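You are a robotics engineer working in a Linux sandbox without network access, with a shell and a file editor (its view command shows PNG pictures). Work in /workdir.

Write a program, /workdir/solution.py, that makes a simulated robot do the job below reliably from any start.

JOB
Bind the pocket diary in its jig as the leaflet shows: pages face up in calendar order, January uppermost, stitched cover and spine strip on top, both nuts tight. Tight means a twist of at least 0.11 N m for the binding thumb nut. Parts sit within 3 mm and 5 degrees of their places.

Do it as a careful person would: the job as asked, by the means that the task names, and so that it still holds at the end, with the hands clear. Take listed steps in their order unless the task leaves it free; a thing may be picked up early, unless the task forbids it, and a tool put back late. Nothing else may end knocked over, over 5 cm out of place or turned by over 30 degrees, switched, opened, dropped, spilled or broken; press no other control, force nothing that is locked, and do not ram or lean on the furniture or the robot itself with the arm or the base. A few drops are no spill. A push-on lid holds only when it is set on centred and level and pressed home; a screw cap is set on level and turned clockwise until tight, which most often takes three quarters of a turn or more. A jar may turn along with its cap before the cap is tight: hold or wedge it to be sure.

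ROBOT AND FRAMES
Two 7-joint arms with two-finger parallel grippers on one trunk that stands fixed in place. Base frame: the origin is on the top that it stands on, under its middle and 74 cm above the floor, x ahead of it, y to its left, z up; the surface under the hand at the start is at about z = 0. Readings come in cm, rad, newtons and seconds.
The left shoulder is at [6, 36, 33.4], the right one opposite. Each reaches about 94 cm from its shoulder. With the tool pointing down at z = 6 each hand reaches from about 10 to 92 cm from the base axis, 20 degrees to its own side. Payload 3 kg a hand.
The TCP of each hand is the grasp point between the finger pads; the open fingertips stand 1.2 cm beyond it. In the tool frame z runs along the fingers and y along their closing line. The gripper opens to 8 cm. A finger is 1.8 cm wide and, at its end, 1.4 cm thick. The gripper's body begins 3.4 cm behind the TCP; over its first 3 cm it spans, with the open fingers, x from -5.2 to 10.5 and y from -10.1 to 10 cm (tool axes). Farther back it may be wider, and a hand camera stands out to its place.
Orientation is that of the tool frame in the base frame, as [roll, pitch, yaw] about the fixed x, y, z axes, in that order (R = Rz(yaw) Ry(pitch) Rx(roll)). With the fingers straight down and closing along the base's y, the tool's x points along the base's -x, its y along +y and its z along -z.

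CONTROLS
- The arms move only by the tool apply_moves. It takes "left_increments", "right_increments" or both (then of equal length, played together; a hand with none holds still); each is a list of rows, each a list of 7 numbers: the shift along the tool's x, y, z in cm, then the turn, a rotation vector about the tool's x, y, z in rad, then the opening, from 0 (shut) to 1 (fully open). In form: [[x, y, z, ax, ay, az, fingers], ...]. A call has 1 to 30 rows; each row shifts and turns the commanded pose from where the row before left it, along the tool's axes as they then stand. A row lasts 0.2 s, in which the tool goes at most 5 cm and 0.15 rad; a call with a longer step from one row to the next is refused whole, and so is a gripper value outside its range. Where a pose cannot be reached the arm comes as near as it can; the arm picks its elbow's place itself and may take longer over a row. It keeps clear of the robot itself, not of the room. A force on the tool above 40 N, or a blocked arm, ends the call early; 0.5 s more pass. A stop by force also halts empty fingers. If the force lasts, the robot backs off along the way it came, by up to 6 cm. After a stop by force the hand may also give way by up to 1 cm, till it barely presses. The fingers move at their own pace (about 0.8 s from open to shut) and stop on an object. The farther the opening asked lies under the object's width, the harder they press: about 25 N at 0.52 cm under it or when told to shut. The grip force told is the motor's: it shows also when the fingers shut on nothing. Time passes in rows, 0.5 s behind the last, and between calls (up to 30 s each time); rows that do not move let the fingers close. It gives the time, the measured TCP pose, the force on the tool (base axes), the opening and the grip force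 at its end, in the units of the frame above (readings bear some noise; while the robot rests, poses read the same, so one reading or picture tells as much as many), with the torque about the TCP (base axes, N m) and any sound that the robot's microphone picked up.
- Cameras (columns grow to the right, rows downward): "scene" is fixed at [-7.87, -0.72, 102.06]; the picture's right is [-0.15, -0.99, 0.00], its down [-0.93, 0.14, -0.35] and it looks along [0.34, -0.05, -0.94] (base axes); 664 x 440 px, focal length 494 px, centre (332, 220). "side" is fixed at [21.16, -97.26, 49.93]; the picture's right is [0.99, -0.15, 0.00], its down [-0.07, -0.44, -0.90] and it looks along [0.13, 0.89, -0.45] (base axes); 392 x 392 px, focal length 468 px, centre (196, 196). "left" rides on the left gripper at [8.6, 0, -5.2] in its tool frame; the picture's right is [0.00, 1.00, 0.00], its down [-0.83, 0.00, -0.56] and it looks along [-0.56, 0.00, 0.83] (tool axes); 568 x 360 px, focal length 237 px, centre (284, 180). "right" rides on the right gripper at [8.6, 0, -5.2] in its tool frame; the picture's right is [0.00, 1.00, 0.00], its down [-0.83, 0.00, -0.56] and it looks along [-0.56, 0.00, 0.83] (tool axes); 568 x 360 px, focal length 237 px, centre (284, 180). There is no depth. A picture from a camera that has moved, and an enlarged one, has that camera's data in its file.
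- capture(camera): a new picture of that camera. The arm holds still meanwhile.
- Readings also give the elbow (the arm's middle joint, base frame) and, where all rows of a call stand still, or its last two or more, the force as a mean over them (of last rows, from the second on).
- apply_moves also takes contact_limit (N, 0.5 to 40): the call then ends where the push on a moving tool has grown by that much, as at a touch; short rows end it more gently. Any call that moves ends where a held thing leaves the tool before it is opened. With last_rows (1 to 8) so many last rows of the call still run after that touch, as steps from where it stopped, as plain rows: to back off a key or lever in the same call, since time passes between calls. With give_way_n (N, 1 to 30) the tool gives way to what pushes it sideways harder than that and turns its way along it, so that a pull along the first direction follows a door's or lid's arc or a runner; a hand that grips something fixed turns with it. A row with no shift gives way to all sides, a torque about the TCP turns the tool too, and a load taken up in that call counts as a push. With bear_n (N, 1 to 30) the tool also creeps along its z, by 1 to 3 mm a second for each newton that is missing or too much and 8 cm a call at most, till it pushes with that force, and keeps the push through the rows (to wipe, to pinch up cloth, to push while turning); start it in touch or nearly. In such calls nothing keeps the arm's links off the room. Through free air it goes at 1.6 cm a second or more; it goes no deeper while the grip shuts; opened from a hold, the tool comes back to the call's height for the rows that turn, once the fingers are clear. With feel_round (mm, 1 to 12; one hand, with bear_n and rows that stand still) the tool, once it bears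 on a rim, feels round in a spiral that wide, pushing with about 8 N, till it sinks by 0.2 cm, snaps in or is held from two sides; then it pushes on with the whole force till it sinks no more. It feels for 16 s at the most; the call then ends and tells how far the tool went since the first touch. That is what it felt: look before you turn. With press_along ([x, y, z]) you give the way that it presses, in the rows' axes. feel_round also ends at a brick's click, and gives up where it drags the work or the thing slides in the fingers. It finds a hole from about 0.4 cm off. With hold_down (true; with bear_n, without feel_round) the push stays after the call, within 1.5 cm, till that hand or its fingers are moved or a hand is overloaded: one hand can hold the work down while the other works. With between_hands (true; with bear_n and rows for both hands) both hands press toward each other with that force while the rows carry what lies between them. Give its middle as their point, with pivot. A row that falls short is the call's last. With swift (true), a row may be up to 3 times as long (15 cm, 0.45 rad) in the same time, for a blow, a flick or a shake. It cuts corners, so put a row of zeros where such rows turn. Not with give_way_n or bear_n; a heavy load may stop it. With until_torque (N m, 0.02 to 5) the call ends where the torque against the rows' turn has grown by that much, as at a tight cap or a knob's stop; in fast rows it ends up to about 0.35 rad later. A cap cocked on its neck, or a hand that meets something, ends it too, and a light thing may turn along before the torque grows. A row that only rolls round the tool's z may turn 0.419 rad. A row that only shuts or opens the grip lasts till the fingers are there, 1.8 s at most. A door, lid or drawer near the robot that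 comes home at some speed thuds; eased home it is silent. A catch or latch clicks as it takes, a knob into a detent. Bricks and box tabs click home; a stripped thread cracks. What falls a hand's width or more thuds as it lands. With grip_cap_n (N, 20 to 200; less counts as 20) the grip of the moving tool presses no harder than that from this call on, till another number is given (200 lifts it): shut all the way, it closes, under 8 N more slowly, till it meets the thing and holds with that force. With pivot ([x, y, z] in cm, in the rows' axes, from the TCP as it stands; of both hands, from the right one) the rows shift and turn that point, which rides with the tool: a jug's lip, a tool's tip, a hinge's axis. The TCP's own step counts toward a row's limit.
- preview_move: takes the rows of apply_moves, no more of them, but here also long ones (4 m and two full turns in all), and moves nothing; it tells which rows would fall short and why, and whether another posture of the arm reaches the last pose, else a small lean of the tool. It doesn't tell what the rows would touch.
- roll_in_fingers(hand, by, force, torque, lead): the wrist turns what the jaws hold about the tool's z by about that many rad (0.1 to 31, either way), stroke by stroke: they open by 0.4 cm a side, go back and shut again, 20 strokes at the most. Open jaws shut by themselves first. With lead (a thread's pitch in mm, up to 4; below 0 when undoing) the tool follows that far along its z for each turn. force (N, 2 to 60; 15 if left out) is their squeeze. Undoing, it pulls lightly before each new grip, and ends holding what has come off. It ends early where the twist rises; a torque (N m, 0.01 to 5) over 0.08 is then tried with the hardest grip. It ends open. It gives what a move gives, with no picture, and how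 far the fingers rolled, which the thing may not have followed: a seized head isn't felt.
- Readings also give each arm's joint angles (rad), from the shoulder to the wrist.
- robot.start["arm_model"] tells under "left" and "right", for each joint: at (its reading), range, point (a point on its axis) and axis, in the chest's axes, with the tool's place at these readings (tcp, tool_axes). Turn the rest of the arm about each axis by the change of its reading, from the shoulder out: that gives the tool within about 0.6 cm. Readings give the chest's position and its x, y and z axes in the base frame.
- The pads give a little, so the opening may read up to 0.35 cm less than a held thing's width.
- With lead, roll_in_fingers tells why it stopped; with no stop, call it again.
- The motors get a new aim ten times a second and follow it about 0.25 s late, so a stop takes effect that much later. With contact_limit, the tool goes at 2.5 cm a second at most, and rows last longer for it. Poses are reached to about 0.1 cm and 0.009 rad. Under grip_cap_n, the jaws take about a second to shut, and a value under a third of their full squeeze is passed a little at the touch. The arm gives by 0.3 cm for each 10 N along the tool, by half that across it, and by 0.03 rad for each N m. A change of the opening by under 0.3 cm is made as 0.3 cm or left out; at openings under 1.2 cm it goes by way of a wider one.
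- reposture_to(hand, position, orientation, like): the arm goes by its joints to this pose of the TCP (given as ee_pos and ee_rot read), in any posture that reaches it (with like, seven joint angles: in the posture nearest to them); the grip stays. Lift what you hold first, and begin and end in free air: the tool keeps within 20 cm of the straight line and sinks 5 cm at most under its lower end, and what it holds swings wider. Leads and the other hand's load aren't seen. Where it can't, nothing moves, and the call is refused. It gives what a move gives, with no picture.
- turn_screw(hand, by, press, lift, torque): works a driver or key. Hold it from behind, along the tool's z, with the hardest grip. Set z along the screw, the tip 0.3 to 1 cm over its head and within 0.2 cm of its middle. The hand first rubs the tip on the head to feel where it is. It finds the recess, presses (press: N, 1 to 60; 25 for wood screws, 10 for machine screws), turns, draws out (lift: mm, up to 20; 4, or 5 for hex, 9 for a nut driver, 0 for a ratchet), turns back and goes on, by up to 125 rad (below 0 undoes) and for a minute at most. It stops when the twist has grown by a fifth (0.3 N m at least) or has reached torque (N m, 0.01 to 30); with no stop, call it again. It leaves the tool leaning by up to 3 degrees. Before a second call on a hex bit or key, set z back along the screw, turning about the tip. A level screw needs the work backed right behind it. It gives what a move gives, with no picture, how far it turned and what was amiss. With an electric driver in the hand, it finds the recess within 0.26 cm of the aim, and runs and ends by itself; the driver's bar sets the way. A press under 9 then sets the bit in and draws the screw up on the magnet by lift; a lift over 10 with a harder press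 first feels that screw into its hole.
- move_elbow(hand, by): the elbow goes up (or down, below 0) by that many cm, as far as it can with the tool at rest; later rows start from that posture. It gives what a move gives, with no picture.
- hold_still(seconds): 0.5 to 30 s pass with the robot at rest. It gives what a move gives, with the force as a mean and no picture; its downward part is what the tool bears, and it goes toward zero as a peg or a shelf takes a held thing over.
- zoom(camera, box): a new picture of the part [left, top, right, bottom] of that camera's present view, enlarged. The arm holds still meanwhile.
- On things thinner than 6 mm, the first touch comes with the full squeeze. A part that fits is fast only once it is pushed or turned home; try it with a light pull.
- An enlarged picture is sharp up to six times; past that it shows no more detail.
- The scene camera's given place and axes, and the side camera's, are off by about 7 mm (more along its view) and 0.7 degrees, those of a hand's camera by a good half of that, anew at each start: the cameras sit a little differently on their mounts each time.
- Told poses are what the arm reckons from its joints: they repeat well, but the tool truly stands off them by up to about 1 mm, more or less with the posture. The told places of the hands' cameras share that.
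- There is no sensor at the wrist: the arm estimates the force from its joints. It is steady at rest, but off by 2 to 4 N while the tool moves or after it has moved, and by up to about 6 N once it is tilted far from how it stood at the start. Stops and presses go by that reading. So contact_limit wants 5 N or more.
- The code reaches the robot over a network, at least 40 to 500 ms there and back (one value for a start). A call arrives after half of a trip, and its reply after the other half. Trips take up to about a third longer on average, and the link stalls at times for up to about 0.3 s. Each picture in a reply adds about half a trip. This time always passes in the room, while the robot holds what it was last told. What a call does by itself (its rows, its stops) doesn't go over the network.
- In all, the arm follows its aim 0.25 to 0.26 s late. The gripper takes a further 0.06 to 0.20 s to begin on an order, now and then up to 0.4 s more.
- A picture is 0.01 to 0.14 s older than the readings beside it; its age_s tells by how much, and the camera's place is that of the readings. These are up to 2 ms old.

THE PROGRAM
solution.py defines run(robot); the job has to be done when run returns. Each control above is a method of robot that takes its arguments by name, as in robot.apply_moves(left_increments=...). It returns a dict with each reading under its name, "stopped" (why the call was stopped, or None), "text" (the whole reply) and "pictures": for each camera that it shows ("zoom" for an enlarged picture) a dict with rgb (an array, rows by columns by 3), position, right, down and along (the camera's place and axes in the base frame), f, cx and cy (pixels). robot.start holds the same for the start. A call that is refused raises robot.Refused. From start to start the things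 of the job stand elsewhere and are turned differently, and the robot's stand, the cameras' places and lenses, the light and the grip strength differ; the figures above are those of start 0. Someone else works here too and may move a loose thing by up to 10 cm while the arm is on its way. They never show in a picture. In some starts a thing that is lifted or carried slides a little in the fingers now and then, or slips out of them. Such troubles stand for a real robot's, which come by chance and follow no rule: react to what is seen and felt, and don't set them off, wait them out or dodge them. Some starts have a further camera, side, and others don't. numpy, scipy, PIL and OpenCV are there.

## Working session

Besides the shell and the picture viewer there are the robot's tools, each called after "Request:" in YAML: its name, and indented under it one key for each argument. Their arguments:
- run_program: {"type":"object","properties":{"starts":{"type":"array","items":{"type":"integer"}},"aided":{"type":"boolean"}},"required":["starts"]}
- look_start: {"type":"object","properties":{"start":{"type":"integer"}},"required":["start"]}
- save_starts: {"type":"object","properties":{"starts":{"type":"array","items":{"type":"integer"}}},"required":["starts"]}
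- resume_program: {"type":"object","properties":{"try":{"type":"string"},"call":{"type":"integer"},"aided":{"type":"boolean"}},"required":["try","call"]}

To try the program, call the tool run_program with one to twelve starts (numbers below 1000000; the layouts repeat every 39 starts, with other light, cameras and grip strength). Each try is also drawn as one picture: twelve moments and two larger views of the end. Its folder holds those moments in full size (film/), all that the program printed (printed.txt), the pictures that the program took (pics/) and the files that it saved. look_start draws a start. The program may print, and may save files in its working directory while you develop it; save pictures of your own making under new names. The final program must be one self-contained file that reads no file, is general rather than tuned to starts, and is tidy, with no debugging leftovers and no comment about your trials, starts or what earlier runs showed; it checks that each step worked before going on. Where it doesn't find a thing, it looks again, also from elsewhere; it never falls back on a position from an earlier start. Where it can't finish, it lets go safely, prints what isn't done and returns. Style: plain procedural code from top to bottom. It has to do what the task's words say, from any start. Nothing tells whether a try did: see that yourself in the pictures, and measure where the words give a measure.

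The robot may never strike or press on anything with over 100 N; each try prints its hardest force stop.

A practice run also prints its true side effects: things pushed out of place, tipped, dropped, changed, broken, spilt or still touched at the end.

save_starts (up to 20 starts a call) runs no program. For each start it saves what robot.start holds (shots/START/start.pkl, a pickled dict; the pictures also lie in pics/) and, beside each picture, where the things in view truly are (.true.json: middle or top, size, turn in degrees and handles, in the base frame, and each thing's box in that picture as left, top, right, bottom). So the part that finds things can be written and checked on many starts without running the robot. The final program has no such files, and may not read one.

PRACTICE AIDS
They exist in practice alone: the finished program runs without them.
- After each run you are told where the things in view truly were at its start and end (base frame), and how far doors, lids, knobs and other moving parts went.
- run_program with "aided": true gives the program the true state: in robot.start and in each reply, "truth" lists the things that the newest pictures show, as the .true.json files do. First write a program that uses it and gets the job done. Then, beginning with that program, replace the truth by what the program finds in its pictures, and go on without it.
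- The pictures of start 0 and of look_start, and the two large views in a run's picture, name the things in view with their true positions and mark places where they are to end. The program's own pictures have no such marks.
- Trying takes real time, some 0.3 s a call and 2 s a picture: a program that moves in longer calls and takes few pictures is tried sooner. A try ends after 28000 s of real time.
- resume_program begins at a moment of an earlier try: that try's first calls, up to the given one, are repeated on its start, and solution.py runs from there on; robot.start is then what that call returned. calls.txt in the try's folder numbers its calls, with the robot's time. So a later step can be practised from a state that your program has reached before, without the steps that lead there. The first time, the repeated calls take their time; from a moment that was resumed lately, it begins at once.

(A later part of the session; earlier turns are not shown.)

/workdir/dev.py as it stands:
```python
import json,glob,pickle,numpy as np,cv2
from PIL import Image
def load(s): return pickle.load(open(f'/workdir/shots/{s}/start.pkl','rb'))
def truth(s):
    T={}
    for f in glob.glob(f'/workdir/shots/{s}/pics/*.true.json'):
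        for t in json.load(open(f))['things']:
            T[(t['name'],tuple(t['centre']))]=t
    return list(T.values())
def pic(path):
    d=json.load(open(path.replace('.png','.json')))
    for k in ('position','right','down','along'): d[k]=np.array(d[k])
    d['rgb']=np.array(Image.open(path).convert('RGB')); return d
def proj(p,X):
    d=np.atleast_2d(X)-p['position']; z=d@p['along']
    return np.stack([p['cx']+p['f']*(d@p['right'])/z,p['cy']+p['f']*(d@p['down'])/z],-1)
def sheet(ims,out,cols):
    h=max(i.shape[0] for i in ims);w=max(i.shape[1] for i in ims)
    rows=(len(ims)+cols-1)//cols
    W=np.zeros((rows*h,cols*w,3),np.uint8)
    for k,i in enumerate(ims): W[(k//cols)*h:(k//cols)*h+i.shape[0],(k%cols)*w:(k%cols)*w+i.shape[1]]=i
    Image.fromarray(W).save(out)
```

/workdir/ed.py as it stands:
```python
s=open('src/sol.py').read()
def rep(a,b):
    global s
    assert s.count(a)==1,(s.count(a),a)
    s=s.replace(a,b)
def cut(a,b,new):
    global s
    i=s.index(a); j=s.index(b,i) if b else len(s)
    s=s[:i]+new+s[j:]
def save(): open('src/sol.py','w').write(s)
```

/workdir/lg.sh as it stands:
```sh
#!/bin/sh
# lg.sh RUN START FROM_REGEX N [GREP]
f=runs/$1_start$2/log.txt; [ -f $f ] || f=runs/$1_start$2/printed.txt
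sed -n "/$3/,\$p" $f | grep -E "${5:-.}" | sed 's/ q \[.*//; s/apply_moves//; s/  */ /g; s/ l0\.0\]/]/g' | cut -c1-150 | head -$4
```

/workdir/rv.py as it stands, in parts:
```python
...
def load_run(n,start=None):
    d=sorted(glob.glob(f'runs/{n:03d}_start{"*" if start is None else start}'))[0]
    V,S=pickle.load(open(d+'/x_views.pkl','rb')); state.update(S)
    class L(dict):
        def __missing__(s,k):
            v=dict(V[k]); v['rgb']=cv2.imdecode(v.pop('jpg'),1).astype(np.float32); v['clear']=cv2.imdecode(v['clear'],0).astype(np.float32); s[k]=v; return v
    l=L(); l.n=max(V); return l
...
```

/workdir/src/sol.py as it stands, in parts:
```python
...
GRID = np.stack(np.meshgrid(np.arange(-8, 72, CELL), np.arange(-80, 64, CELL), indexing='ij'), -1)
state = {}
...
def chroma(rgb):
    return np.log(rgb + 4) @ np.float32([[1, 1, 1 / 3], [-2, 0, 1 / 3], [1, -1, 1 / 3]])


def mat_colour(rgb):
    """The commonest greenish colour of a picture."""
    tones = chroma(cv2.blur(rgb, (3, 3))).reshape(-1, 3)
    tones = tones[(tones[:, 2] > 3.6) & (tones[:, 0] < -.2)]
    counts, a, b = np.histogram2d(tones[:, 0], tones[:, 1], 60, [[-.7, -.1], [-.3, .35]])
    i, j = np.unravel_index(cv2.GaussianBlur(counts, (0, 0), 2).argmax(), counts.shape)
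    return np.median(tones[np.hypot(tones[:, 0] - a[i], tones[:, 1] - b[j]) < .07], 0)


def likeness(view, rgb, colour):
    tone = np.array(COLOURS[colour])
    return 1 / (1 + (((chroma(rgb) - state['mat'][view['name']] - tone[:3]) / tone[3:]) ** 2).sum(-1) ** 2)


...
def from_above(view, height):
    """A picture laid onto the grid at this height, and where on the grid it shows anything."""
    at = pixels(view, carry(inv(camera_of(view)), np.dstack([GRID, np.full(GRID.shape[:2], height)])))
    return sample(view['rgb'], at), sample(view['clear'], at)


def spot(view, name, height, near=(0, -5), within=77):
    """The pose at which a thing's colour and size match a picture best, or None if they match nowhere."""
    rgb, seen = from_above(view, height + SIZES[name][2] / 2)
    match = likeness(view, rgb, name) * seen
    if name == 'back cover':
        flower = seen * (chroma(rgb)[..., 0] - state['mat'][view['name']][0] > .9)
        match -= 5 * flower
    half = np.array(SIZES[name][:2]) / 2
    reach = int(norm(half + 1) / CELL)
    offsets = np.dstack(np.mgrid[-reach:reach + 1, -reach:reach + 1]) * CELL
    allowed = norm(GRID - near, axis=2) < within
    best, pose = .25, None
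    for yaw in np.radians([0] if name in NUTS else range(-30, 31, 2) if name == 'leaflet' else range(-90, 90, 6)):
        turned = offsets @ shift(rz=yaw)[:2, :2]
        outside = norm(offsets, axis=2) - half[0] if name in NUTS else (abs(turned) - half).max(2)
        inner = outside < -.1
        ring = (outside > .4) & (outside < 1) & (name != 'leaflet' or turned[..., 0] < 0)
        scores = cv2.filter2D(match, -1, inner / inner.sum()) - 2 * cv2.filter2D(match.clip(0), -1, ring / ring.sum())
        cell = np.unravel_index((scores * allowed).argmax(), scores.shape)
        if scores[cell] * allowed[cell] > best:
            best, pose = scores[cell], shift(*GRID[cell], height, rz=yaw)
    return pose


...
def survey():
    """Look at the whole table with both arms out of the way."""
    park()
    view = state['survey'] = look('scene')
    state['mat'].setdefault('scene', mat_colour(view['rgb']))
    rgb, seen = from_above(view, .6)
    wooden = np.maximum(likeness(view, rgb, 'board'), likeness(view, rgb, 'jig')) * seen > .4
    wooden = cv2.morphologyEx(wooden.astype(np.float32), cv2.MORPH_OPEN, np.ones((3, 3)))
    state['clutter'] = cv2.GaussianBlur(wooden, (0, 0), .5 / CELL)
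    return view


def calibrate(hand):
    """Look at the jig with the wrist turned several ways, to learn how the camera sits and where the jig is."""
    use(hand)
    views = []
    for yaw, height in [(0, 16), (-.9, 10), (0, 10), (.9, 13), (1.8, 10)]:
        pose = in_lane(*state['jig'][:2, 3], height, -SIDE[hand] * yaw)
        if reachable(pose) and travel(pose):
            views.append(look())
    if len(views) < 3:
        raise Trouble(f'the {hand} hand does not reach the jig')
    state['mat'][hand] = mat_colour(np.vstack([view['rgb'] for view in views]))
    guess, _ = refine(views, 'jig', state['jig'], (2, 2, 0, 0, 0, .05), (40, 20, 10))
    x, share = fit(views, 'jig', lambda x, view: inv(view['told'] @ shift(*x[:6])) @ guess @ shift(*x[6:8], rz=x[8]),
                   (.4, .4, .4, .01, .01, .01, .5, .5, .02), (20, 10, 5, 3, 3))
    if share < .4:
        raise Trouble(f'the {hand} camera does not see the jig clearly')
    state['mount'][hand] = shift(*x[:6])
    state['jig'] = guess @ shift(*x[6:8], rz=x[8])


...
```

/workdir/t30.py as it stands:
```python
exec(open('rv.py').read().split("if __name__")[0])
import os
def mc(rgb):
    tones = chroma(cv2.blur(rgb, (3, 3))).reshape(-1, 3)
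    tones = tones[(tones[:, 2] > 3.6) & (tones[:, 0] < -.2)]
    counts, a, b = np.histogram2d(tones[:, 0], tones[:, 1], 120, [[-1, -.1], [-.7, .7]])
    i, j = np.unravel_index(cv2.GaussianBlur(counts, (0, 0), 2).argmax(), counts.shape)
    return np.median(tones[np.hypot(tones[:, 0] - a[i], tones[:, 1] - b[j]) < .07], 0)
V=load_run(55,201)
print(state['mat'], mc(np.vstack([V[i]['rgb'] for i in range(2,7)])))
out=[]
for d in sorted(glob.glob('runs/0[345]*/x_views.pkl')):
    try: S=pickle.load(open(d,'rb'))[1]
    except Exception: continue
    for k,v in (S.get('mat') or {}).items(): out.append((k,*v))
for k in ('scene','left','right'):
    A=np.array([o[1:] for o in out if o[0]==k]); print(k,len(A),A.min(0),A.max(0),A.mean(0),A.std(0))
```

```bash
cd /workdir && cat > t31.py <<'E'
exec(open('t30.py').read().split("V=load_run")[0])
R=[]
for d in sorted(glob.glob('shots/*'),key=lambda s:int(s.split('/')[1])):
    row=[]
    for c in ('scene','left','right','side'):
        f=f'{d}/pics/000_{c}.png'
        if os.path.exists(f):
            im=np.array(Image.open(f).convert('RGB')).astype(np.float32)
            m=mc(im); row.append(m); R.append((d,c,*m,im.mean(),(im.max(2)>250).mean()))
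for c in ('scene','left','right','side'):
    A=np.array([r[2:] for r in R if r[1]==c]); print(c,len(A),A.min(0),A.max(0),A.std(0))
for r in R:
    if abs(r[2]+.3)>.08 or abs(r[3])>.17 or abs(r[4]-4.7)>.4: print(r[:2],np.array(r[2:]))
E
python3 t31.py
```

```text
scene 81 [-0.385 -0.141  4.523 91.197  0.   ] [ -0.244   0.173   4.918 141.564   0.037] [ 0.027  0.067  0.093 11.768  0.007]
left 81 [-0.382 -0.126  4.14  56.565  0.   ] [ -0.229   0.138   4.967 136.936   0.   ] [ 0.029  0.061  0.15  12.97   0.   ]
right 81 [-0.918 -0.142  4.257 83.912  0.   ] [ -0.228   0.16    5.026 152.362   0.   ] [ 0.074  0.068  0.14  14.096  0.   ]
side 81 [-0.376 -0.115  4.362 89.644  0.   ] [ -0.222   0.189   4.955 143.656   0.029] [ 0.03   0.064  0.105 10.815  0.003]
('shots/2', 'left') [-0.382  0.059  4.14  56.565  0.   ]
('shots/3', 'scene') [ -0.299   0.173   4.73  110.017   0.   ]
('shots/3', 'side') [ -0.258   0.174   4.842 112.266   0.002]
('shots/8', 'scene') [ -0.279   0.17    4.644 106.243   0.   ]
('shots/28', 'scene') [ -0.385   0.068   4.617 107.762   0.004]
('shots/39', 'side') [-0.278  0.189  4.362 93.115  0.   ]
('shots/53', 'right') [ -0.918   0.064   4.257 118.783   0.   ]
```

```bash
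cd /workdir && cat > t32.py <<'E'
exec(open('t30.py').read().split("V=load_run")[0])
ims=[np.array(Image.open(f'runs/055_start201/pics/000_{c}.png').convert('RGB')) for c in ('scene','left','right','side')]
for im in ims: print(mc(im.astype(np.float32)))
sheet(ims,'view/a.png',2)
V=load_run(55,201)
for i in range(1,7): print(i,mc(V[i]['rgb']))
E
python3 t32.py; cat runs/055_start201/pics/000_right.json | head -c 900
```

```text
[-0.289  0.003  4.735]
[-0.314 -0.024  4.685]
[-0.393 -0.356  4.821]
[-0.291 -0.027  4.814]
1 [-0.294  0.004  4.695]
2 [-0.391 -0.348  4.729]
3 [-0.386 -0.343  4.777]
4 [-0.39  -0.345  4.686]
5 [-0.386 -0.345  4.823]
6 [-0.383 -0.346  4.801]
{"position": [53.87, -21.08, 32.19], "right": [0.0003, 1.0, -0.0007], "down": [0.8267, 0.0001, 0.5627], "along": [0.5627, -0.0008, -0.8267], "f": 236.9, "cx": 284.0, "cy": 180.0, "age_s": 0.036}
```

View /workdir/view/a.png

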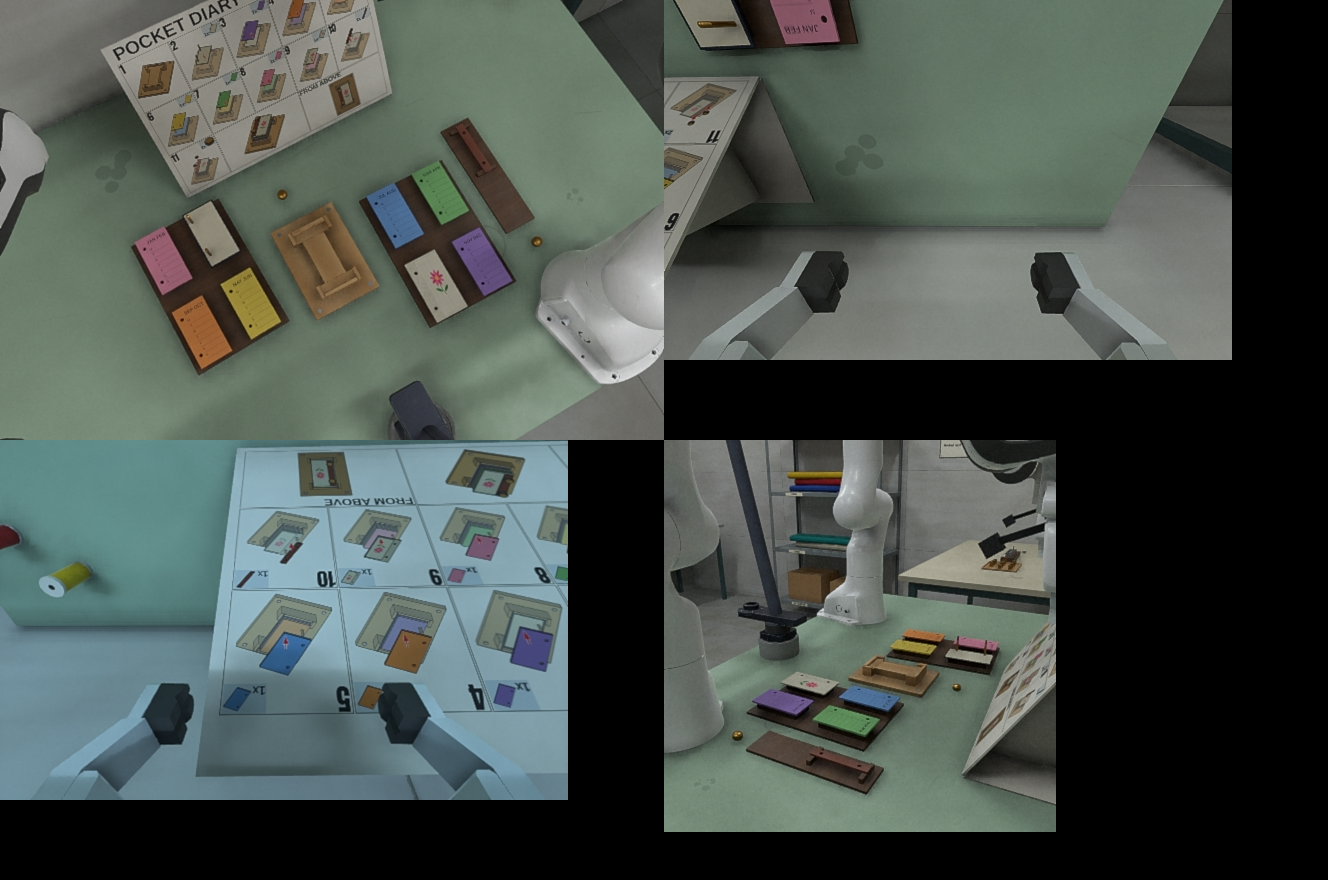

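```bash
cd /workdir && python3 - <<'E'
exec(open('ed.py').read())
cut("def mat_colour(rgb):","def likeness(","")
rep('''def spot(view, name, height''','''def mat_colour(views):
    """The commonest colour that a camera's pictures show on the table between the robot and the leaflet."""
    work = np.all(abs(GRID - [30, 0]) < [20, 45], 2)
    tones = np.vstack([chroma(cv2.blur(rgb, (3, 3)))[work & (seen > .99)] for rgb, seen in (from_above(view, 0) for view in views)])
    counts, a, b = np.histogram2d(tones[:, 0], tones[:, 1], 200, [[-1.3, .7], [-1, 1]])
    i, j = np.unravel_index(cv2.GaussianBlur(counts, (0, 0), 2).argmax(), counts.shape)
    return np.median(tones[np.hypot(tones[:, 0] - a[i], tones[:, 1] - b[j]) < .07], 0)


def spot(view, name, height''')
rep("mat_colour(view['rgb'])","mat_colour([view])")
rep("mat_colour(np.vstack([view['rgb'] for view in views]))","mat_colour(views)")
save()
E
cat > t33.py <<'E'
exec(open('rv.py').read().split("if __name__")[0])
for d in sorted(glob.glob('runs/0[45]*/x_views.pkl')):
    n=int(d[5:8]); st=d.split('start')[1].split('/')[0]
    try: V=load_run(n,st)
    except Exception as e: continue
    out=[]
    for c in ('scene','right','left'):
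        vs=[V[i] for i in range(1,min(V.n,11)+1) if V[i]['name']==c][:1 if c=='scene' else 5]
        if vs and c in state['mat']: out.append(mat_colour(vs)-state['mat'][c])
    if out and np.abs(np.array(out)/[1,1,3]).max()>.015: print(n,st,*out)
E
python3 t33.py; ./lg.sh 055 204 'fasten' 200 | grep -v 'head pan' | tail -75
```

```text
41 21 [-0.002  0.001 -0.058] [-0.001 -0.    -0.01 ] [-0.004 -0.002 -0.007]
41 33 [-0.004  0.007 -0.069] [-0.002  0.002 -0.044] [-0.005  0.005 -0.038]
41 8 [ 0.001  0.004 -0.048] [-0.004  0.001  0.012] [-0.001  0.     0.013]
41 9 [ 0.002  0.004 -0.064] [-0.002  0.003 -0.001] [-0.     0.001  0.022]
43 12 [-0.     0.004 -0.05 ] [-0.004  0.001  0.003] [-0.001  0.001  0.017]
43 16 [ 0.001  0.002 -0.052] [-0.003  0.003 -0.   ] [-0.003  0.002  0.006]
43 18 [ 0.003  0.003 -0.02 ] [ 0.009 -0.003  0.057] [ 0.001 -0.001 -0.005]
43 22 [ 0.002  0.003 -0.059] [-0.005  0.     0.002] [-0.003  0.    -0.002]
43 24 [ 0.001  0.005 -0.055] [-0.     0.001  0.04 ] [-0.     0.     0.032]
43 8 [ 0.001  0.004 -0.049] [-0.004  0.     0.013] [-0.001  0.     0.013]
44 42 [-0.005  0.002 -0.054] [-0.006  0.005 -0.016] [-0.005  0.004 -0.005]
44 50 [ 0.005  0.001 -0.047] [-0.003  0.     0.02 ] [ 0.003  0.002 -0.013]
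44 62 [-0.004  0.003 -0.051] [-0.003  0.001 -0.007] [-0.006  0.001 -0.026]
44 65 [-0.002  0.004 -0.054] [ 0.002  0.003 -0.008] [-0.002  0.    -0.032]
44 66 [-0.    -0.    -0.088] [-0.005 -0.001 -0.034] [-0.006  0.    -0.045]
44 70 [ 0.002  0.003 -0.048] [-0.003  0.001  0.004] [-0.003 -0.001 -0.043]
48 70 [ 0.002  0.003 -0.048] [-0.003  0.001  0.005] [-0.003 -0.001 -0.04 ]
53 70 [ 0.002  0.003 -0.047] [-0.002  0.001  0.006] [-0.003 -0.001 -0.043]
53 82 [-0.    -0.001 -0.048] [-0.006 -0.001 -0.003] [-0.005 -0.001 -0.025]
55 201 [ 0.     0.001 -0.032] [-0.136 -0.628  0.19 ]
55 202 [ 0.003  0.004 -0.016] [0.005 0.002 0.048] [-0.003 -0.001 -0.009]
55 209 [-0.001  0.002 -0.09 ] [-0.003  0.    -0.008] [-0.004  0.003 -0.014]
55 211 [-0.008 -0.    -0.021] [ 0.005 -0.003  0.086] [-0.016  0.004 -0.114]
55 53 [-0.013  0.003 -0.083] [-0.     0.002  0.028] [-0.004 -0.001 -0.014]
480s c349 refine (v108) lying ([36.90 -35.22 -0.00 y-87.7],0.51) d [-0.28 -0.1 -0. ] T[37.0, -35.1] z0.0 y-45 l0
480s c349 refine (v108) lying ([36.90 -35.25 -0.00 y-58.4],0.63) d [-0.26 0.04 -0. ] T[37.0, -35.1] z0.0 y-45 l0
480s c349 refine (v108) lying ([36.87 -35.24 -0.00 y-29.8],0.62) d [-0.24 0.16 -0. ] T[37.0, -35.1] z0.0 y-45 l0
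480s c349 = how_nut_rests (nut,[37.05 -35.41 -0.00 y-1.6])
480s c349 pick nut [37.05 -35.41 -0.00 y-1.6]
487s c351 grip right [0. 0.] (0, True) previews 21
489s c353 spot v109 nut [37.00 -35.25 -0.00 y0.0] T[37.0, -35.1] z0.0 y-45 l0
489s c353 refine (v109) nut ([36.96 -35.18 -0.00 y-1.9],1.00) d [-0.04 0.07 -0. ] T[37.0, -35.1] z0.0 y-45 l0
489s c353 refine (v109) nut ([36.96 -35.18 -0.00 y-1.9],1.00) d [-0. 0. -0.] T[37.0, -35.1] z0.0 y-45 l0
489s c353 refine (v109) nut ([36.96 -35.18 -0.00 y-1.9],1.00) d [-0. -0. -0.] T[37.0, -35.1] z0.0 y-45 l0
489s c353 share 1.00
491s c355 refine (v109,v110) nut ([36.99 -35.18 -0.03 y-2.5],0.97) d [ 0.03 -0. -0.03] T[37.0, -35.1] z0.0 y-45 l0
491s c355 refine (v109,v110) nut ([36.97 -35.18 -0.00 y-2.6],0.97) d [-0.02 0. -0. ] T[37.0, -35.1] z0.0 y-45 l0
491s c355 refine (v109,v110) nut ([36.97 -35.18 -0.00 y-2.6],0.97) d [-0. -0. -0.] T[37.0, -35.1] z0.0 y-45 l0
491s c355 share 1.00
495s c357 fingers 0 -> 1.68 25.2 [36.91 -35.21 1.43 y-2.3 l0.4]
495s c357 = close_on True
496s c359 ! stopped in row 2 (right hand): the held thing left [36.91, -35.2, 8.91] F [-1.4, 0.1, -0.2] w 0.0 q 
499s c360 fingers 3.04 -> 2.99 0.2 [36.92 -35.19 8.91 y-2.8 l0.3]
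499s c362 grip right [90. 0.] (0, True) previews 22
505s c364 spot v111 nut None 
505s c364 spot v111 nut None 
505s c364 spot v111 nut None 
505s c364 spot v111 nut None 
505s c364 spot v111 nut [35.75 -43.25 -0.00 y0.0] T[36.0, -43.3] z-0.3 y258 l90
505s c364 refine (v111) nut ([35.85 -43.34 -0.00 y-2.6],0.42) d [ 0.1 -0.09 -0. ] T[36.0, -43.3] z-0.3 y258 l90
505s c364 refine (v111) nut ([35.85 -43.34 0.00 y-2.6],0.42) d [ 0. -0. 0.] T[36.0, -43.3] z-0.3 y258 l90
505s c364 refine (v111) nut ([35.87 -43.36 0.00 y-2.6],0.46) d [ 0.02 -0.01 0. ] T[36.0, -43.3] z-0.3 y258 l90
505s c364 share 0.46
505s c365 grip right [90. 0.] (0, True) previews 23
509s c367 spot v112 nut [36.00 -43.00 0.00 y0.0] T[36.0, -43.3] z-0.3 y258 l90
509s c367 refine (v112) nut ([35.95 -43.08 -0.00 y-2.6],0.88) d [-0.04 -0.08 -0. ] T[36.0, -43.3] z-0.3 y258 l90
509s c367 refine (v112) nut ([35.95 -43.08 -0.00 y-2.6],0.88) d [-0. -0. -0.] T[36.0, -43.3] z-0.3 y258 l90
509s c367 refine (v112) nut ([35.95 -43.09 -0.00 y-2.6],0.88) d [-0. -0. -0.] T[36.0, -43.3] z-0.3 y258 l90
509s c367 share 0.88
511s c369 refine (v112,v113) nut ([35.96 -43.11 0.22 y-2.5],0.87) d [ 0.01 -0.03 0.22] T[36.0, -43.3] z-0.3 y258 l90
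511s c369 refine (v112,v113) nut ([35.98 -42.93 0.00 y-2.5],0.83) d [0.01 0.18 0. ] T[36.0, -43.3] z-0.3 y258 l90
511s c369 refine (v112,v113) nut ([35.99 -42.93 0.00 y-2.5],0.80) d [0.01 0.01 0. ] T[36.0, -43.3] z-0.3 y258 l90
511s c369 share 0.84
515s c371 fingers 0 -> 1.77 24.7 [36.04 -42.95 1.36 y87.5 l0.1]
515s c371 = close_on True
517s c373 = pick [35.99 -42.93 0.00 y-2.5]
517s c373 = fetch [35.99 -42.93 0.00 y-2.5]
517s c373 start_nut [28.35 6.73 0.00 y-0.1]
522s c375 refine (v114) nut ([28.08 6.66 8.51 y143.2 l0.1],0.59) d [0.15 0.17 0. ] T[28.6, 7.1] z8.3 y42 l91
522s c375 refine (v114) post ([28.18 6.85 0.00 y-0.1],0.76) d [-0.17 0.12 0. ] 
524s c378 bear 0.12 [28.27, 6.86, 8.04] [-1.9, 0.9, 4.5]
527s c379 ! stopped in row 12 (right hand): it sank and bears the right tool went since the first touch: [0.59, -0.37, -0.26] [28.86, 6.5, 7.76] F [-2
527s c379 bear 0.4 [28.86, 6.5, 7.76] [-2.3, 1.8, 1.5]
542s c381 fingers 3 -> 2.98 0.0 [28.42 6.81 7.94 y-126.7 l0.3]
542s c381 = start_nut [28.18 6.85 0.00 y-0.1]
542s c381 screw_down [28.18 6.85 0.00 y-0.1]
545s c384 fingers 0 -> 0.32 25.3 [28.20 6.87 7.46 y-126.2 l0.3]
546s c385 fingers 3 -> 3.03 0.0 [28.20 6.87 7.46 y-126.2 l0.3]
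547s c386 = screw_down False
547s c386 survey
560s c390 = survey v115
560s c390 fetch nut
560s c390 spot v115 nut [48.75 13.00 0.00 y0.0] T[48.6, 13.4] z-0.3 y-61 l90
560s c391 refine (v116) nut ([48.61 13.26 -0.00 y-0.2],0.36) d [-0.14 0.26 -0. ] T[48.6, 13.4] z-0.3 y-61 l90
560s c391 refine (v116) lying ([48.46 13.09 -0.00 y-4.0],0.38) d [-0.29 0.09 -0. ] T[48.6, 13.4] z-0.3 y-61 l90
560s c391 refine (v116) lying ([48.45 13.29 -0.00 y29.4],0.42) d [-0.11 0.4 -0. ] T[48.6, 13.4] z-0.3 y-61 l90
560s c391 refine (v116) lying ([48.45 13.12 -0.00 y61.9],0.30) d [-0.05 0.32 -0. ] T[48.6, 13.4] z-0.3 y-61 l90
560s c391 refine (v116) lying ([48.44 13.12 -0.00 y91.5],0.34) d [ 0.12 0.31 -0. ] T[48.6, 13.4] z-0.3 y-61 l90
560s c391 refine (v116) lying ([48.54 13.07 -0.00 y117.8],0.84) d [ 0.17 0.15 -0. ] T[48.6, 13.4] z-0.3 y-61 l90
560s c391 refine (v116) lying ([48.61 13.12 -0.00 y149.0],0.45) d [ 0.18 -0.03 -0. ] T[48.6, 13.4] z-0.3 y-61 l90
560s c391 refine (v116) lying ([48.55 13.19 -0.00 y177.5],0.31) d [ 0.2 -0.19 -0. ] T[48.6, 13.4] z-0.3 y-61 l90
560s c391 refine (v116) lying ([48.48 13.30 -0.00 y-151.7],0.35) d [ 0.08 -0.4 -0. ] T[48.6, 13.4] z-0.3 y-61 l90
560s c391 refine (v116) lying ([48.52 13.23 -0.00 y-118.0],0.33) d [-0.08 -0.31 -0. ] T[48.6, 13.4] z-0.3 y-61 l90
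560s c391 refine (v116) lying ([48.57 13.09 -0.00 y-87.5],0.44) d [-0.09 -0.18 -0. ] T[48.6, 13.4] z-0.3 y-61 l90
560s c391 refine (v116) lying ([48.51 13.14 -0.00 y-61.4],0.90) d [-0.25 -0.14 -0. ] T[48.6, 13.4] z-0.3 y-61 l90
560s c391 refine (v116) lying ([48.51 13.16 -0.00 y-29.6],0.45) d [-0.29 0.02 -0. ] T[48.6, 13.4] z-0.3 y-61 l90
560s c391 = how_nut_rests (lying nut,[48.51 13.14 -0.00 y-61.4])
560s c391 pick lying nut [48.51 13.14 -0.00 y-61.4]
560s c391 real 1098 {'n': 116, 't0': 1798162476, 'depth': 0, 'calls': 391, '': 238, 't_apply_moves': 764, 'reposture_to': 14, 't_reposture_to': 84, 'c
```

```bash
cd /workdir && ./lg.sh 055 210 'fasten' 400 | grep -v 'head pan\] \|lying\|share\|spot' | grep -E 'start_nut|bear|sank|touch|fingers|set_down|refine.*(post|z[5-9])|screw_down|left|how_nut|grip|close_on' | cut -c1-170 | head -90
```

```text
425s c277 = how_nut_rests (nut,[20.34 1.92 -0.00 y0.9])
433s c279 grip left [0. 0.] (0, True) previews 21
444s c285 fingers 0 -> 1.68 27.1 [20.44 1.93 1.41 y0.9 l0.1]
444s c285 = close_on True
447s c287 start_nut [34.96 6.82 0.00 y-0.0]
449s c289 refine (v102) nut ([35.00 6.62 8.42 y35.6 l0.3],0.57) d [-0.06 -0.11 -0. ] T[34.8, 6.7] z8.4 y136 l0
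449s c289 refine (v102) post ([35.00 6.83 0.00 y-0.0],0.67) d [0.03 0.01 0. ] 
451s c292 bear 0.05 [35.01, 6.86, 8.16] [-0.3, 0.8, 2.8]
454s c293 ! stopped in row 12 (left hand): it sank and bears a the left tool went since the first touch: [0.07, 0.23, 0.03] [35.09, 7.13, 7.87] F [-4.
454s c293 bear 0.34 [35.09, 7.13, 7.87] [-4.6, -1.7, 1.0]
462s c295 fingers 3 -> 3.0 0.1 [35.01 6.85 7.86 y35.7 l0.1]
462s c295 = start_nut [35.00 6.83 0.00 y-0.0]
462s c295 screw_down [35.00 6.83 0.00 y-0.0]
465s c298 fingers 0 -> 1.72 27.3 [35.00 6.88 7.41 y36.2 l0.1]
469s c300 fingers 3 -> 3.0 0.1 [35.01 6.87 7.38 y143.5 l0.3]
474s c303 fingers 0 -> 1.72 27.1 [35.00 6.86 7.47 y35.6 l0.3]
478s c305 fingers 3 -> 3.0 0.0 [34.97 6.85 7.42 y143.5 l0.3]
483s c308 fingers 0 -> 1.68 27.2 [34.96 6.87 7.42 y35.1 l0.2]
488s c310 fingers 3 -> 3.0 0.0 [34.98 6.85 7.41 y144.1 l0.5]
493s c313 fingers 0 -> 1.72 27.1 [34.94 6.87 7.38 y35.6 l0.1]
497s c315 fingers 3 -> 3.0 0.1 [34.96 6.89 7.36 y143.5 l0.1]
502s c318 fingers 0 -> 1.72 26.3 [35.01 6.86 7.44 y35.5 l0.2]
506s c320 fingers 3 -> 3.0 0.0 [35.02 6.84 7.50 y143.6 l0.3]
512s c323 fingers 0 -> 1.68 27.1 [34.96 6.84 7.42 y35.5 l0.4]
516s c325 fingers 3 -> 3.0 0.1 [34.95 6.85 7.39 y143.6 l0.4]
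521s c328 fingers 0 -> 1.72 26.8 [35.04 6.89 7.40 y35.7 l0.1]
525s c330 fingers 3 -> 3.0 0.0 [35.02 6.84 7.39 y143.0 l0.2]
530s c333 fingers 0 -> 1.68 26.8 [34.97 6.83 7.38 y35.5 l0.1]
534s c335 fingers 3 -> 3.0 0.2 [35.00 6.87 7.49 y143.5 l0.2]
540s c338 fingers 0 -> 1.72 26.8 [34.94 6.82 7.41 y35.8 l0.1]
544s c340 fingers 3 -> 3.0 0.0 [35.01 6.78 7.41 y143.6 l0.3]
549s c343 fingers 0 -> 1.72 27.1 [35.02 6.84 7.34 y35.3 l0.1]
553s c345 fingers 3 -> 3.0 0.1 [34.99 6.82 7.35 y143.9 l0.2]
554s c346 = screw_down True
554s c346 = fasten (left,[35.00 6.83 0.00 y-0.0])
570s c349 = how_nut_rests (nut,[40.33 -35.19 -0.00 y-6.2])
578s c351 grip right [345. 0.] (0, True) previews 22
584s c356 ! stopped in row 11 (right hand): touch; the command [40.32, -35.05, 1.83] F [0.8, 1.0, 4.1] w 3.04 q 
589s c358 fingers 0 -> 1.68 27.5 [40.25 -35.11 1.92 y-21.4]
589s c358 = close_on True
591s c360 set_down
594s c364 ! stopped in row 10 (right hand): touch; the command [45.9, -36.01, 1.88] F [-0.4, 2.9, 1.6] w 1.68 q 
599s c366 fingers 3.04 -> 3.07 0.0 [45.91 -36.00 1.92 y-21.5 l0.3]
600s c367 = set_down [46.00 -36.00 0.00 y-6.6]
600s c368 grip right [0. 0.] (0, True) previews 24
612s c374 fingers 0 -> 1.68 26.5 [45.97 -36.01 1.46 y-6.9 l0.2]
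612s c374 = close_on True
614s c376 start_nut [28.36 6.82 0.00 y-0.0]
614s c377 ! stopped in row 3 (right hand): the held thing left [41.03, -35.41, 10.5] F [0.2, 0.2, 3.2] w 0.0 q 
615s c377 = start_nut None
622s c381 = how_nut_rests (upturned nut,[46.24 -35.63 -0.00 y-4.5])
630s c383 grip right [ 45. -28.] (0, True) previews 25
641s c389 fingers 0 -> 1.68 27.4 [45.92 -35.85 1.69 y40.7 l27.7]
641s c389 = close_on True
643s c391 set_down
648s c395 ! stopped in row 11 (right hand): touch; the command [48.27, -41.75, 1.47] F [1.2, -0.4, 1.0] w 1.68 q 
653s c397 fingers 3.04 -> 3.1 0.0 [48.28 -41.74 1.59 y40.6 l52.9]
654s c398 = set_down [48.00 -42.00 0.00 y40.8]
661s c402 = how_nut_rests (nut,[47.39 -41.71 0.00 y0.1])
669s c404 grip right [0. 0.] (0, True) previews 27
678s c410 fingers 0 -> 1.19 26.9 [47.34 -41.75 1.35 y0.0 l0.1]
678s c410 = close_on False
680s c411 fingers 3.04 -> 3.0 0.1 [47.34 -41.75 1.35 y0.0 l0.1]
681s c413 grip right [90. 0.] (0, True) previews 28
694s c419 fingers 0 -> 1.68 27.1 [46.99 -41.40 1.40 y89.3 l0.2]
694s c419 = close_on True
696s c421 start_nut [28.36 6.82 0.00 y-0.0]
702s c423 refine (v118) nut ([28.37 6.88 8.40 y143.5 l0.3],0.58) d [-0.06 -0.01 -0. ] T[28.5, 7.1] z8.2 y233 l90
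702s c423 refine (v118) post ([28.33 6.91 -0.00 y-0.0],0.83) d [-0.03 0.08 -0. ] 
704s c426 bear 0.0 [28.35, 6.91, 8.2] [0.0, 1.3, 4.8]
707s c427 ! stopped in row 12 (right hand): it sank and bears the right tool went since the first touch: [0.3, 0.29, -0.81] [28.68, 7.17, 7.36] F [-1.
707s c427 bear 0.84 [28.68, 7.17, 7.36] [-1.3, 2.8, 3.4]
716s c430 bear 0.04 [28.38, 6.98, 8.16] [-0.1, 1.2, 4.9]
719s c431 ! stopped in row 12 (right hand): it sank and bears the right tool went since the first touch: [0.27, 0.28, -0.82] [28.63, 7.25, 7.34] F [0.
719s c431 bear 0.86 [28.63, 7.25, 7.34] [0.6, 0.8, 4.3]
729s c432 = start_nut None
729s c432 set_down
732s c436 ! stopped in row 10 (right hand): touch; the command [17.95, 4.0, 1.41] F [0.6, 0.8, 2.4] w 1.68 q 
737s c438 fingers 3.04 -> 3.07 0.1 [17.95 3.99 1.40 y-126.3 l0.5]
738s c439 = set_down [18.00 4.00 0.00 y143.8]
758s c446 grip left [0. 0.] (0, True) previews 30
771s c452 fingers 0 -> 1.68 26.5 [18.33 4.34 1.41 y-125.4 l0.1]
771s c452 = close_on True
773s c454 set_down
778s c458 ! stopped in row 11 (left hand): touch; the commande [49.78, 39.67, 1.54] F [-3.5, -1.2, 2.2] w 1.68 q 
783s c460 fingers 3.04 -> 3.07 0.1 [49.79 39.67 1.53 y-124.5 l52.9]
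784s c461 = set_down [50.00 40.00 0.00 y-124.7]
794s c465 = how_nut_rests (nut,[49.78 39.36 -0.00 y-0.0])
802s c467 grip left [0. 0.] (0, True) previews 32
812s c473 fingers 0 -> 1.72 27.5 [49.71 39.43 1.35 y-0.1 l0.5]
```

```bash
cd /workdir && grep -n 'force on the t\|passed' runs/055_start211/log.txt | cut -c1-220; ./lg.sh 055 211 'fasten' 600 | grep -v 'head pan\] \|lying\|share\|spot' | grep -E 'start_nut|bear|sank|touch|set_down|refine.*(post|z[5-9])|screw_down|left|how_nut|grip|close_on|stopped|tighten' | cut -c1-170 | head -70
```

```text
525:606s c452        ! apply_moves stopped in row 11 (left hand): the force on the to  [49.7, 40.05, 1.23] F [-1.7, -1.0, 1.7] w 3.58 q 
669s c526 = how_nut_rests (nut,[26.71 -30.17 -0.00 y-0.7])
678s c528 grip left [0. 0.] (0, True) previews 25
690s c534 = close_on True
692s c536 start_nut [34.84 11.89 0.00 y-0.0]
692s c537 ! stopped in row 3 (left hand): the held thing left [35.31, -30.45, 10.32] F [0.0, -1.0, 0.8] w 0.0 q 
694s c537 = start_nut None
704s c541 = how_nut_rests (nut,[30.42 -30.15 -0.00 y-0.8])
711s c543 grip left [0. 0.] (0, True) previews 26
725s c549 = close_on True
727s c551 start_nut [34.84 11.89 0.00 y-0.0]
730s c553 refine (v215) nut ([34.43 11.94 8.37 y41.4 l0.7],0.46) d [-0.04 0.06 -0. ] T[34.5, 11.9] z8.3 y-4 l1
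730s c553 refine (v215) post ([34.84 11.89 0.00 y-0.0],0.71) d [-0. 0. 0.] 
733s c556 bear 0.35 [34.9, 11.91, 7.86] [-1.4, 0.9, 5.3]
738s c558 = start_nut [34.84 11.89 0.00 y-0.0]
738s c558 screw_down [34.84 11.89 0.00 y-0.0]
827s c609 = screw_down True
827s c609 = fasten (left,[34.84 11.89 0.00 y-0.0])
843s c612 = how_nut_rests (nut,[40.93 -5.04 -0.00 y-0.4])
850s c614 grip right [0. 0.] (0, True) previews 27
861s c620 = close_on True
863s c622 start_nut [28.24 11.89 0.00 y-0.0]
871s c625 refine (v219) nut ([28.27 11.92 8.40 y-123.8 l0.5],0.64) d [ 0.04 0.07 -0. ] T[28.3, 12.0] z8.4 y-21 l1
871s c625 refine (v219) post ([28.28 11.88 -0.00 y-0.0],0.76) d [ 0.04 -0. -0. ] 
873s c628 bear 0.37 [28.31, 11.84, 7.81] [-2.8, -3.3, 5.5]
878s c630 = start_nut [28.28 11.88 -0.00 y-0.0]
878s c630 screw_down [28.28 11.88 -0.00 y-0.0]
968s c681 = screw_down True
968s c681 tighten right [28.28 11.88 -0.00 y-0.0]
1009s c693 refine (v220) nut ([28.27 11.85 5.99 y-0.0],0.68) d [-0. -0.03 -0.01] T[28.3, 11.9] z6.0 y-75 l0
1009s c693 = tighten True
1009s c693 tighten left [34.84 11.89 0.00 y-0.0]
1067s c708 refine (v221) nut ([34.84 11.89 5.95 y-0.0],0.82) d [ 0. -0. -0.05] T[34.9, 11.9] z6.0 y-52 l0
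1067s c708 = tighten True
```

```bash
cd /workdir && ./lg.sh 055 210 '812s c473' 100 | grep -E 'start_nut|bear|sank|touch|set_down|refine.*(post|z[5-9])|screw_down|left|how_nut|grip|close_on|stopped|tighten' | cut -c1-170 | head -40; echo; grep -n -E 'stack|set_down|pick|sweep|close_on|seated|stopped|move_nuts' runs/055_start211/log.txt | sed -n '/stack front/,/fasten/p' | cut -c1-190 | head -50
```

```text
812s c473 = close_on True
814s c475 start_nut [28.36 6.82 0.00 y-0.0]
817s c477 refine (v127) nut ([28.34 6.74 8.43 y28.3 l0.6],0.12) d [ 0.08 -0.17 0. ] T[28.1, 6.9] z7.8 y251 l2
817s c477 = start_nut None
817s c477 set_down
821s c481 ! stopped in row 9 (left hand): touch; the commanded [18.06, 6.03, 1.9] F [-1.2, 1.6, 2.3] w 1.65 q 
827s c484 = set_down [18.00 6.00 0.00 y28.3]
834s c488 = how_nut_rests (nut,[18.05 5.87 -0.00 y5.1])
842s c490 grip left [345. 0.] (0, True) previews 34
853s c496 = close_on True
855s c498 start_nut [28.36 6.82 0.00 y-0.0]
858s c500 refine (v132) nut ([28.29 6.63 8.43 y43.5 l0.1],0.58) d [-0.1 -0.07 -0. ] T[28.2, 6.7] z8.4 y-74 l1
858s c500 refine (v132) post ([28.39 6.84 0.00 y-0.0],0.72) d [0.03 0.02 0. ] 
860s c503 bear 0.04 [28.4, 6.85, 8.21] [-1.2, -0.4, 4.5]
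864s c504 ! stopped in row 12 (left hand): it sank and bears a the left tool went since the first touch: [-0.03, 0.19, -0.01] [28.4, 7.1, 7.9] F [0.7,
864s c504 bear 0.35 [28.4, 7.1, 7.9] [0.7, -0.5, 2.8]
871s c506 = start_nut [28.39 6.84 0.00 y-0.0]
871s c506 screw_down [28.39 6.84 0.00 y-0.0]
964s c557 = screw_down True
964s c557 = fasten (left,[28.39 6.84 0.00 y-0.0])
964s c557 tighten left [28.39 6.84 0.00 y-0.0]
1020s c571 refine (v133) nut ([28.39 6.87 5.99 y-0.0],0.74) d [ 0. 0.03 -0.01] T[28.3, 6.9] z6.0 y242 l0
1020s c571 = tighten True
1020s c571 tighten left [35.00 6.83 0.00 y-0.0]
1057s c582 refine (v134) nut ([35.03 6.75 6.00 y-0.0],0.73) d [ 0.03 -0.08 -0. ] T[34.9, 6.8] z6.0 y96 l0
1057s c582 = tighten True

259:331s c217  stack front cover
262:331s c217    pick front cover [15.50 -0.25 2.00 y-12.0 l0.0] None
272:352s c224     = close_on True
274:355s c227    = pick [15.47 -0.34 2.00 y-13.6 l0.0]
285:361s c236       ! apply_moves stopped in row 5 (left hand): touch; the commanded  [31.81, 9.98, 7.49] F [-0.2, 0.8, 0.8] w 5.72 q 
301:373s c250   = is_seated True
302:373s c250  = stack None
315:373s c250  stack spine strip
318:373s c250    pick spine strip [35.75 -22.50 1.60 y0.0 l0.0] None
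328:408s c260     = close_on True
330:410s c263    = pick [36.09 -22.44 1.60 y0.6 l0.0]
341:417s c272       ! apply_moves stopped in row 4 (left hand): touch; the commanded  [31.36, 11.88, 7.83] F [0.4, -0.8, 2.8] w 1.38 q 
355:427s c286       ! apply_moves stopped in row 4 (left hand): touch; the commanded  [31.38, 11.86, 7.82] F [-1.5, -0.4, 5.0] w 1.38 q 
365:434s c296       ! apply_moves stopped in row 4 (left hand): touch; the commanded  [31.35, 11.94, 7.82] F [0.6, 1.1, 1.5] w 1.38 q 
379:444s c310       ! apply_moves stopped in row 4 (left hand): touch; the commanded  [31.41, 11.77, 7.81] F [-0.5, 0.3, 1.6] w 1.38 q 
395:456s c327       ! apply_moves stopped in row 4 (left hand): touch; the commanded  [31.41, 11.92, 7.82] F [-0.2, -0.9, 2.6] w 1.38 q 
405:463s c337       ! apply_moves stopped in row 4 (left hand): touch; the commanded  [31.31, 11.86, 7.81] F [-1.5, 0.0, 3.2] w 1.38 q 
408:467s c340   set_down
409:471s c344       ! apply_moves stopped in row 10 (left hand): touch; the commande  [43.74, -12.02, 1.27] F [-0.3, 1.2, 1.5] w 1.38 q 
411:477s c347   = set_down [44.00 -12.00 0.00 y0.0 l0.0]
417:487s c350    pick spine strip [42.75 -11.75 1.60 y0.0 l0.0] None
426:506s c357        ! apply_moves stopped in row 11 (left hand): touch; the commande  [43.8, -12.0, 1.23] F [-2.4, 0.8, 0.3] w 3.58 q 
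428:512s c359     = close_on True
430:514s c362    = pick [43.86 -11.96 -0.00 y-0.1 l0.0]
445:523s c375       ! apply_moves stopped in row 4 (left hand): touch; the commanded  [31.4, 11.84, 8.1] F [-1.0, 0.9, 0.1] w 1.38 q 
455:530s c385       ! apply_moves stopped in row 4 (left hand): touch; the commanded  [31.41, 11.87, 8.1] F [0.6, -0.2, 1.1] w 1.38 q 
465:538s c395       ! apply_moves stopped in row 4 (left hand): touch; the commanded  [31.43, 11.96, 8.09] F [-0.1, -1.2, 0.1] w 1.38 q 
479:548s c409       ! apply_moves stopped in row 4 (left hand): touch; the commanded  [31.34, 11.74, 8.09] F [1.5, 1.0, 0.2] w 1.38 q 
489:555s c419       ! apply_moves stopped in row 4 (left hand): touch; the commanded  [31.5, 11.9, 8.06] F [0.0, 0.9, 2.4] w 1.38 q 
499:563s c429       ! apply_moves stopped in row 4 (left hand): touch; the commanded  [31.23, 11.89, 8.04] F [-0.9, 0.9, 3.5] w 1.38 q 
502:567s c432   set_down
503:572s c436       ! apply_moves stopped in row 11 (left hand): touch; the commande  [49.84, 40.0, 1.24] F [-0.6, 0.9, 1.2] w 1.38 q 
505:578s c439   = set_down [50.00 40.00 0.00 y-0.1 l0.0]
511:585s c442    pick spine strip [48.75 39.00 1.60 y0.0 l0.0] None
525:606s c452        ! apply_moves stopped in row 11 (left hand): the force on the to  [49.7, 40.05, 1.23] F [-1.7, -1.0, 1.7] w 3.58 q 
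527:611s c454     = close_on True
529:613s c457    = pick [49.93 40.07 -0.00 y0.4 l0.0]
540:621s c466       ! apply_moves stopped in row 4 (left hand): touch; the commanded  [31.27, 11.86, 8.09] F [-0.1, -0.6, 4.9] w 1.38 q 
552:629s c478       ! apply_moves stopped in row 4 (left hand): touch; the commanded  [31.22, 11.86, 8.1] F [0.3, 0.3, 2.7] w 1.38 q 
568:640s c494       ! apply_moves stopped in row 4 (left hand): touch; the commanded  [31.24, 11.93, 8.07] F [1.0, 0.9, 1.5] w 1.38 q 
582:650s c508       ! apply_moves stopped in row 5 (left hand): touch; the commanded  [31.17, 11.75, 8.08] F [-0.7, 0.4, 0.7] w 1.38 q 
598:662s c522   = is_seated True
599:662s c522  = stack None
619:669s c526    pick nut [26.71 -30.17 -0.00 y-0.7 l0.0]
631:690s c534     = close_on True
632:692s c536    = pick [26.79 -30.27 0.00 y-0.5 l0.0]
635:692s c537       ! apply_moves stopped in row 3 (left hand): the held thing left   [35.31, -30.45, 10.32] F [0.0, -1.0, 0.8] w 0.0 q 
655:704s c541    pick nut [30.42 -30.15 -0.00 y-0.8 l0.0]
667:725s c549     = close_on True
668:727s c551    = pick [30.52 -30.25 0.00 y-0.9 l0.0]
```

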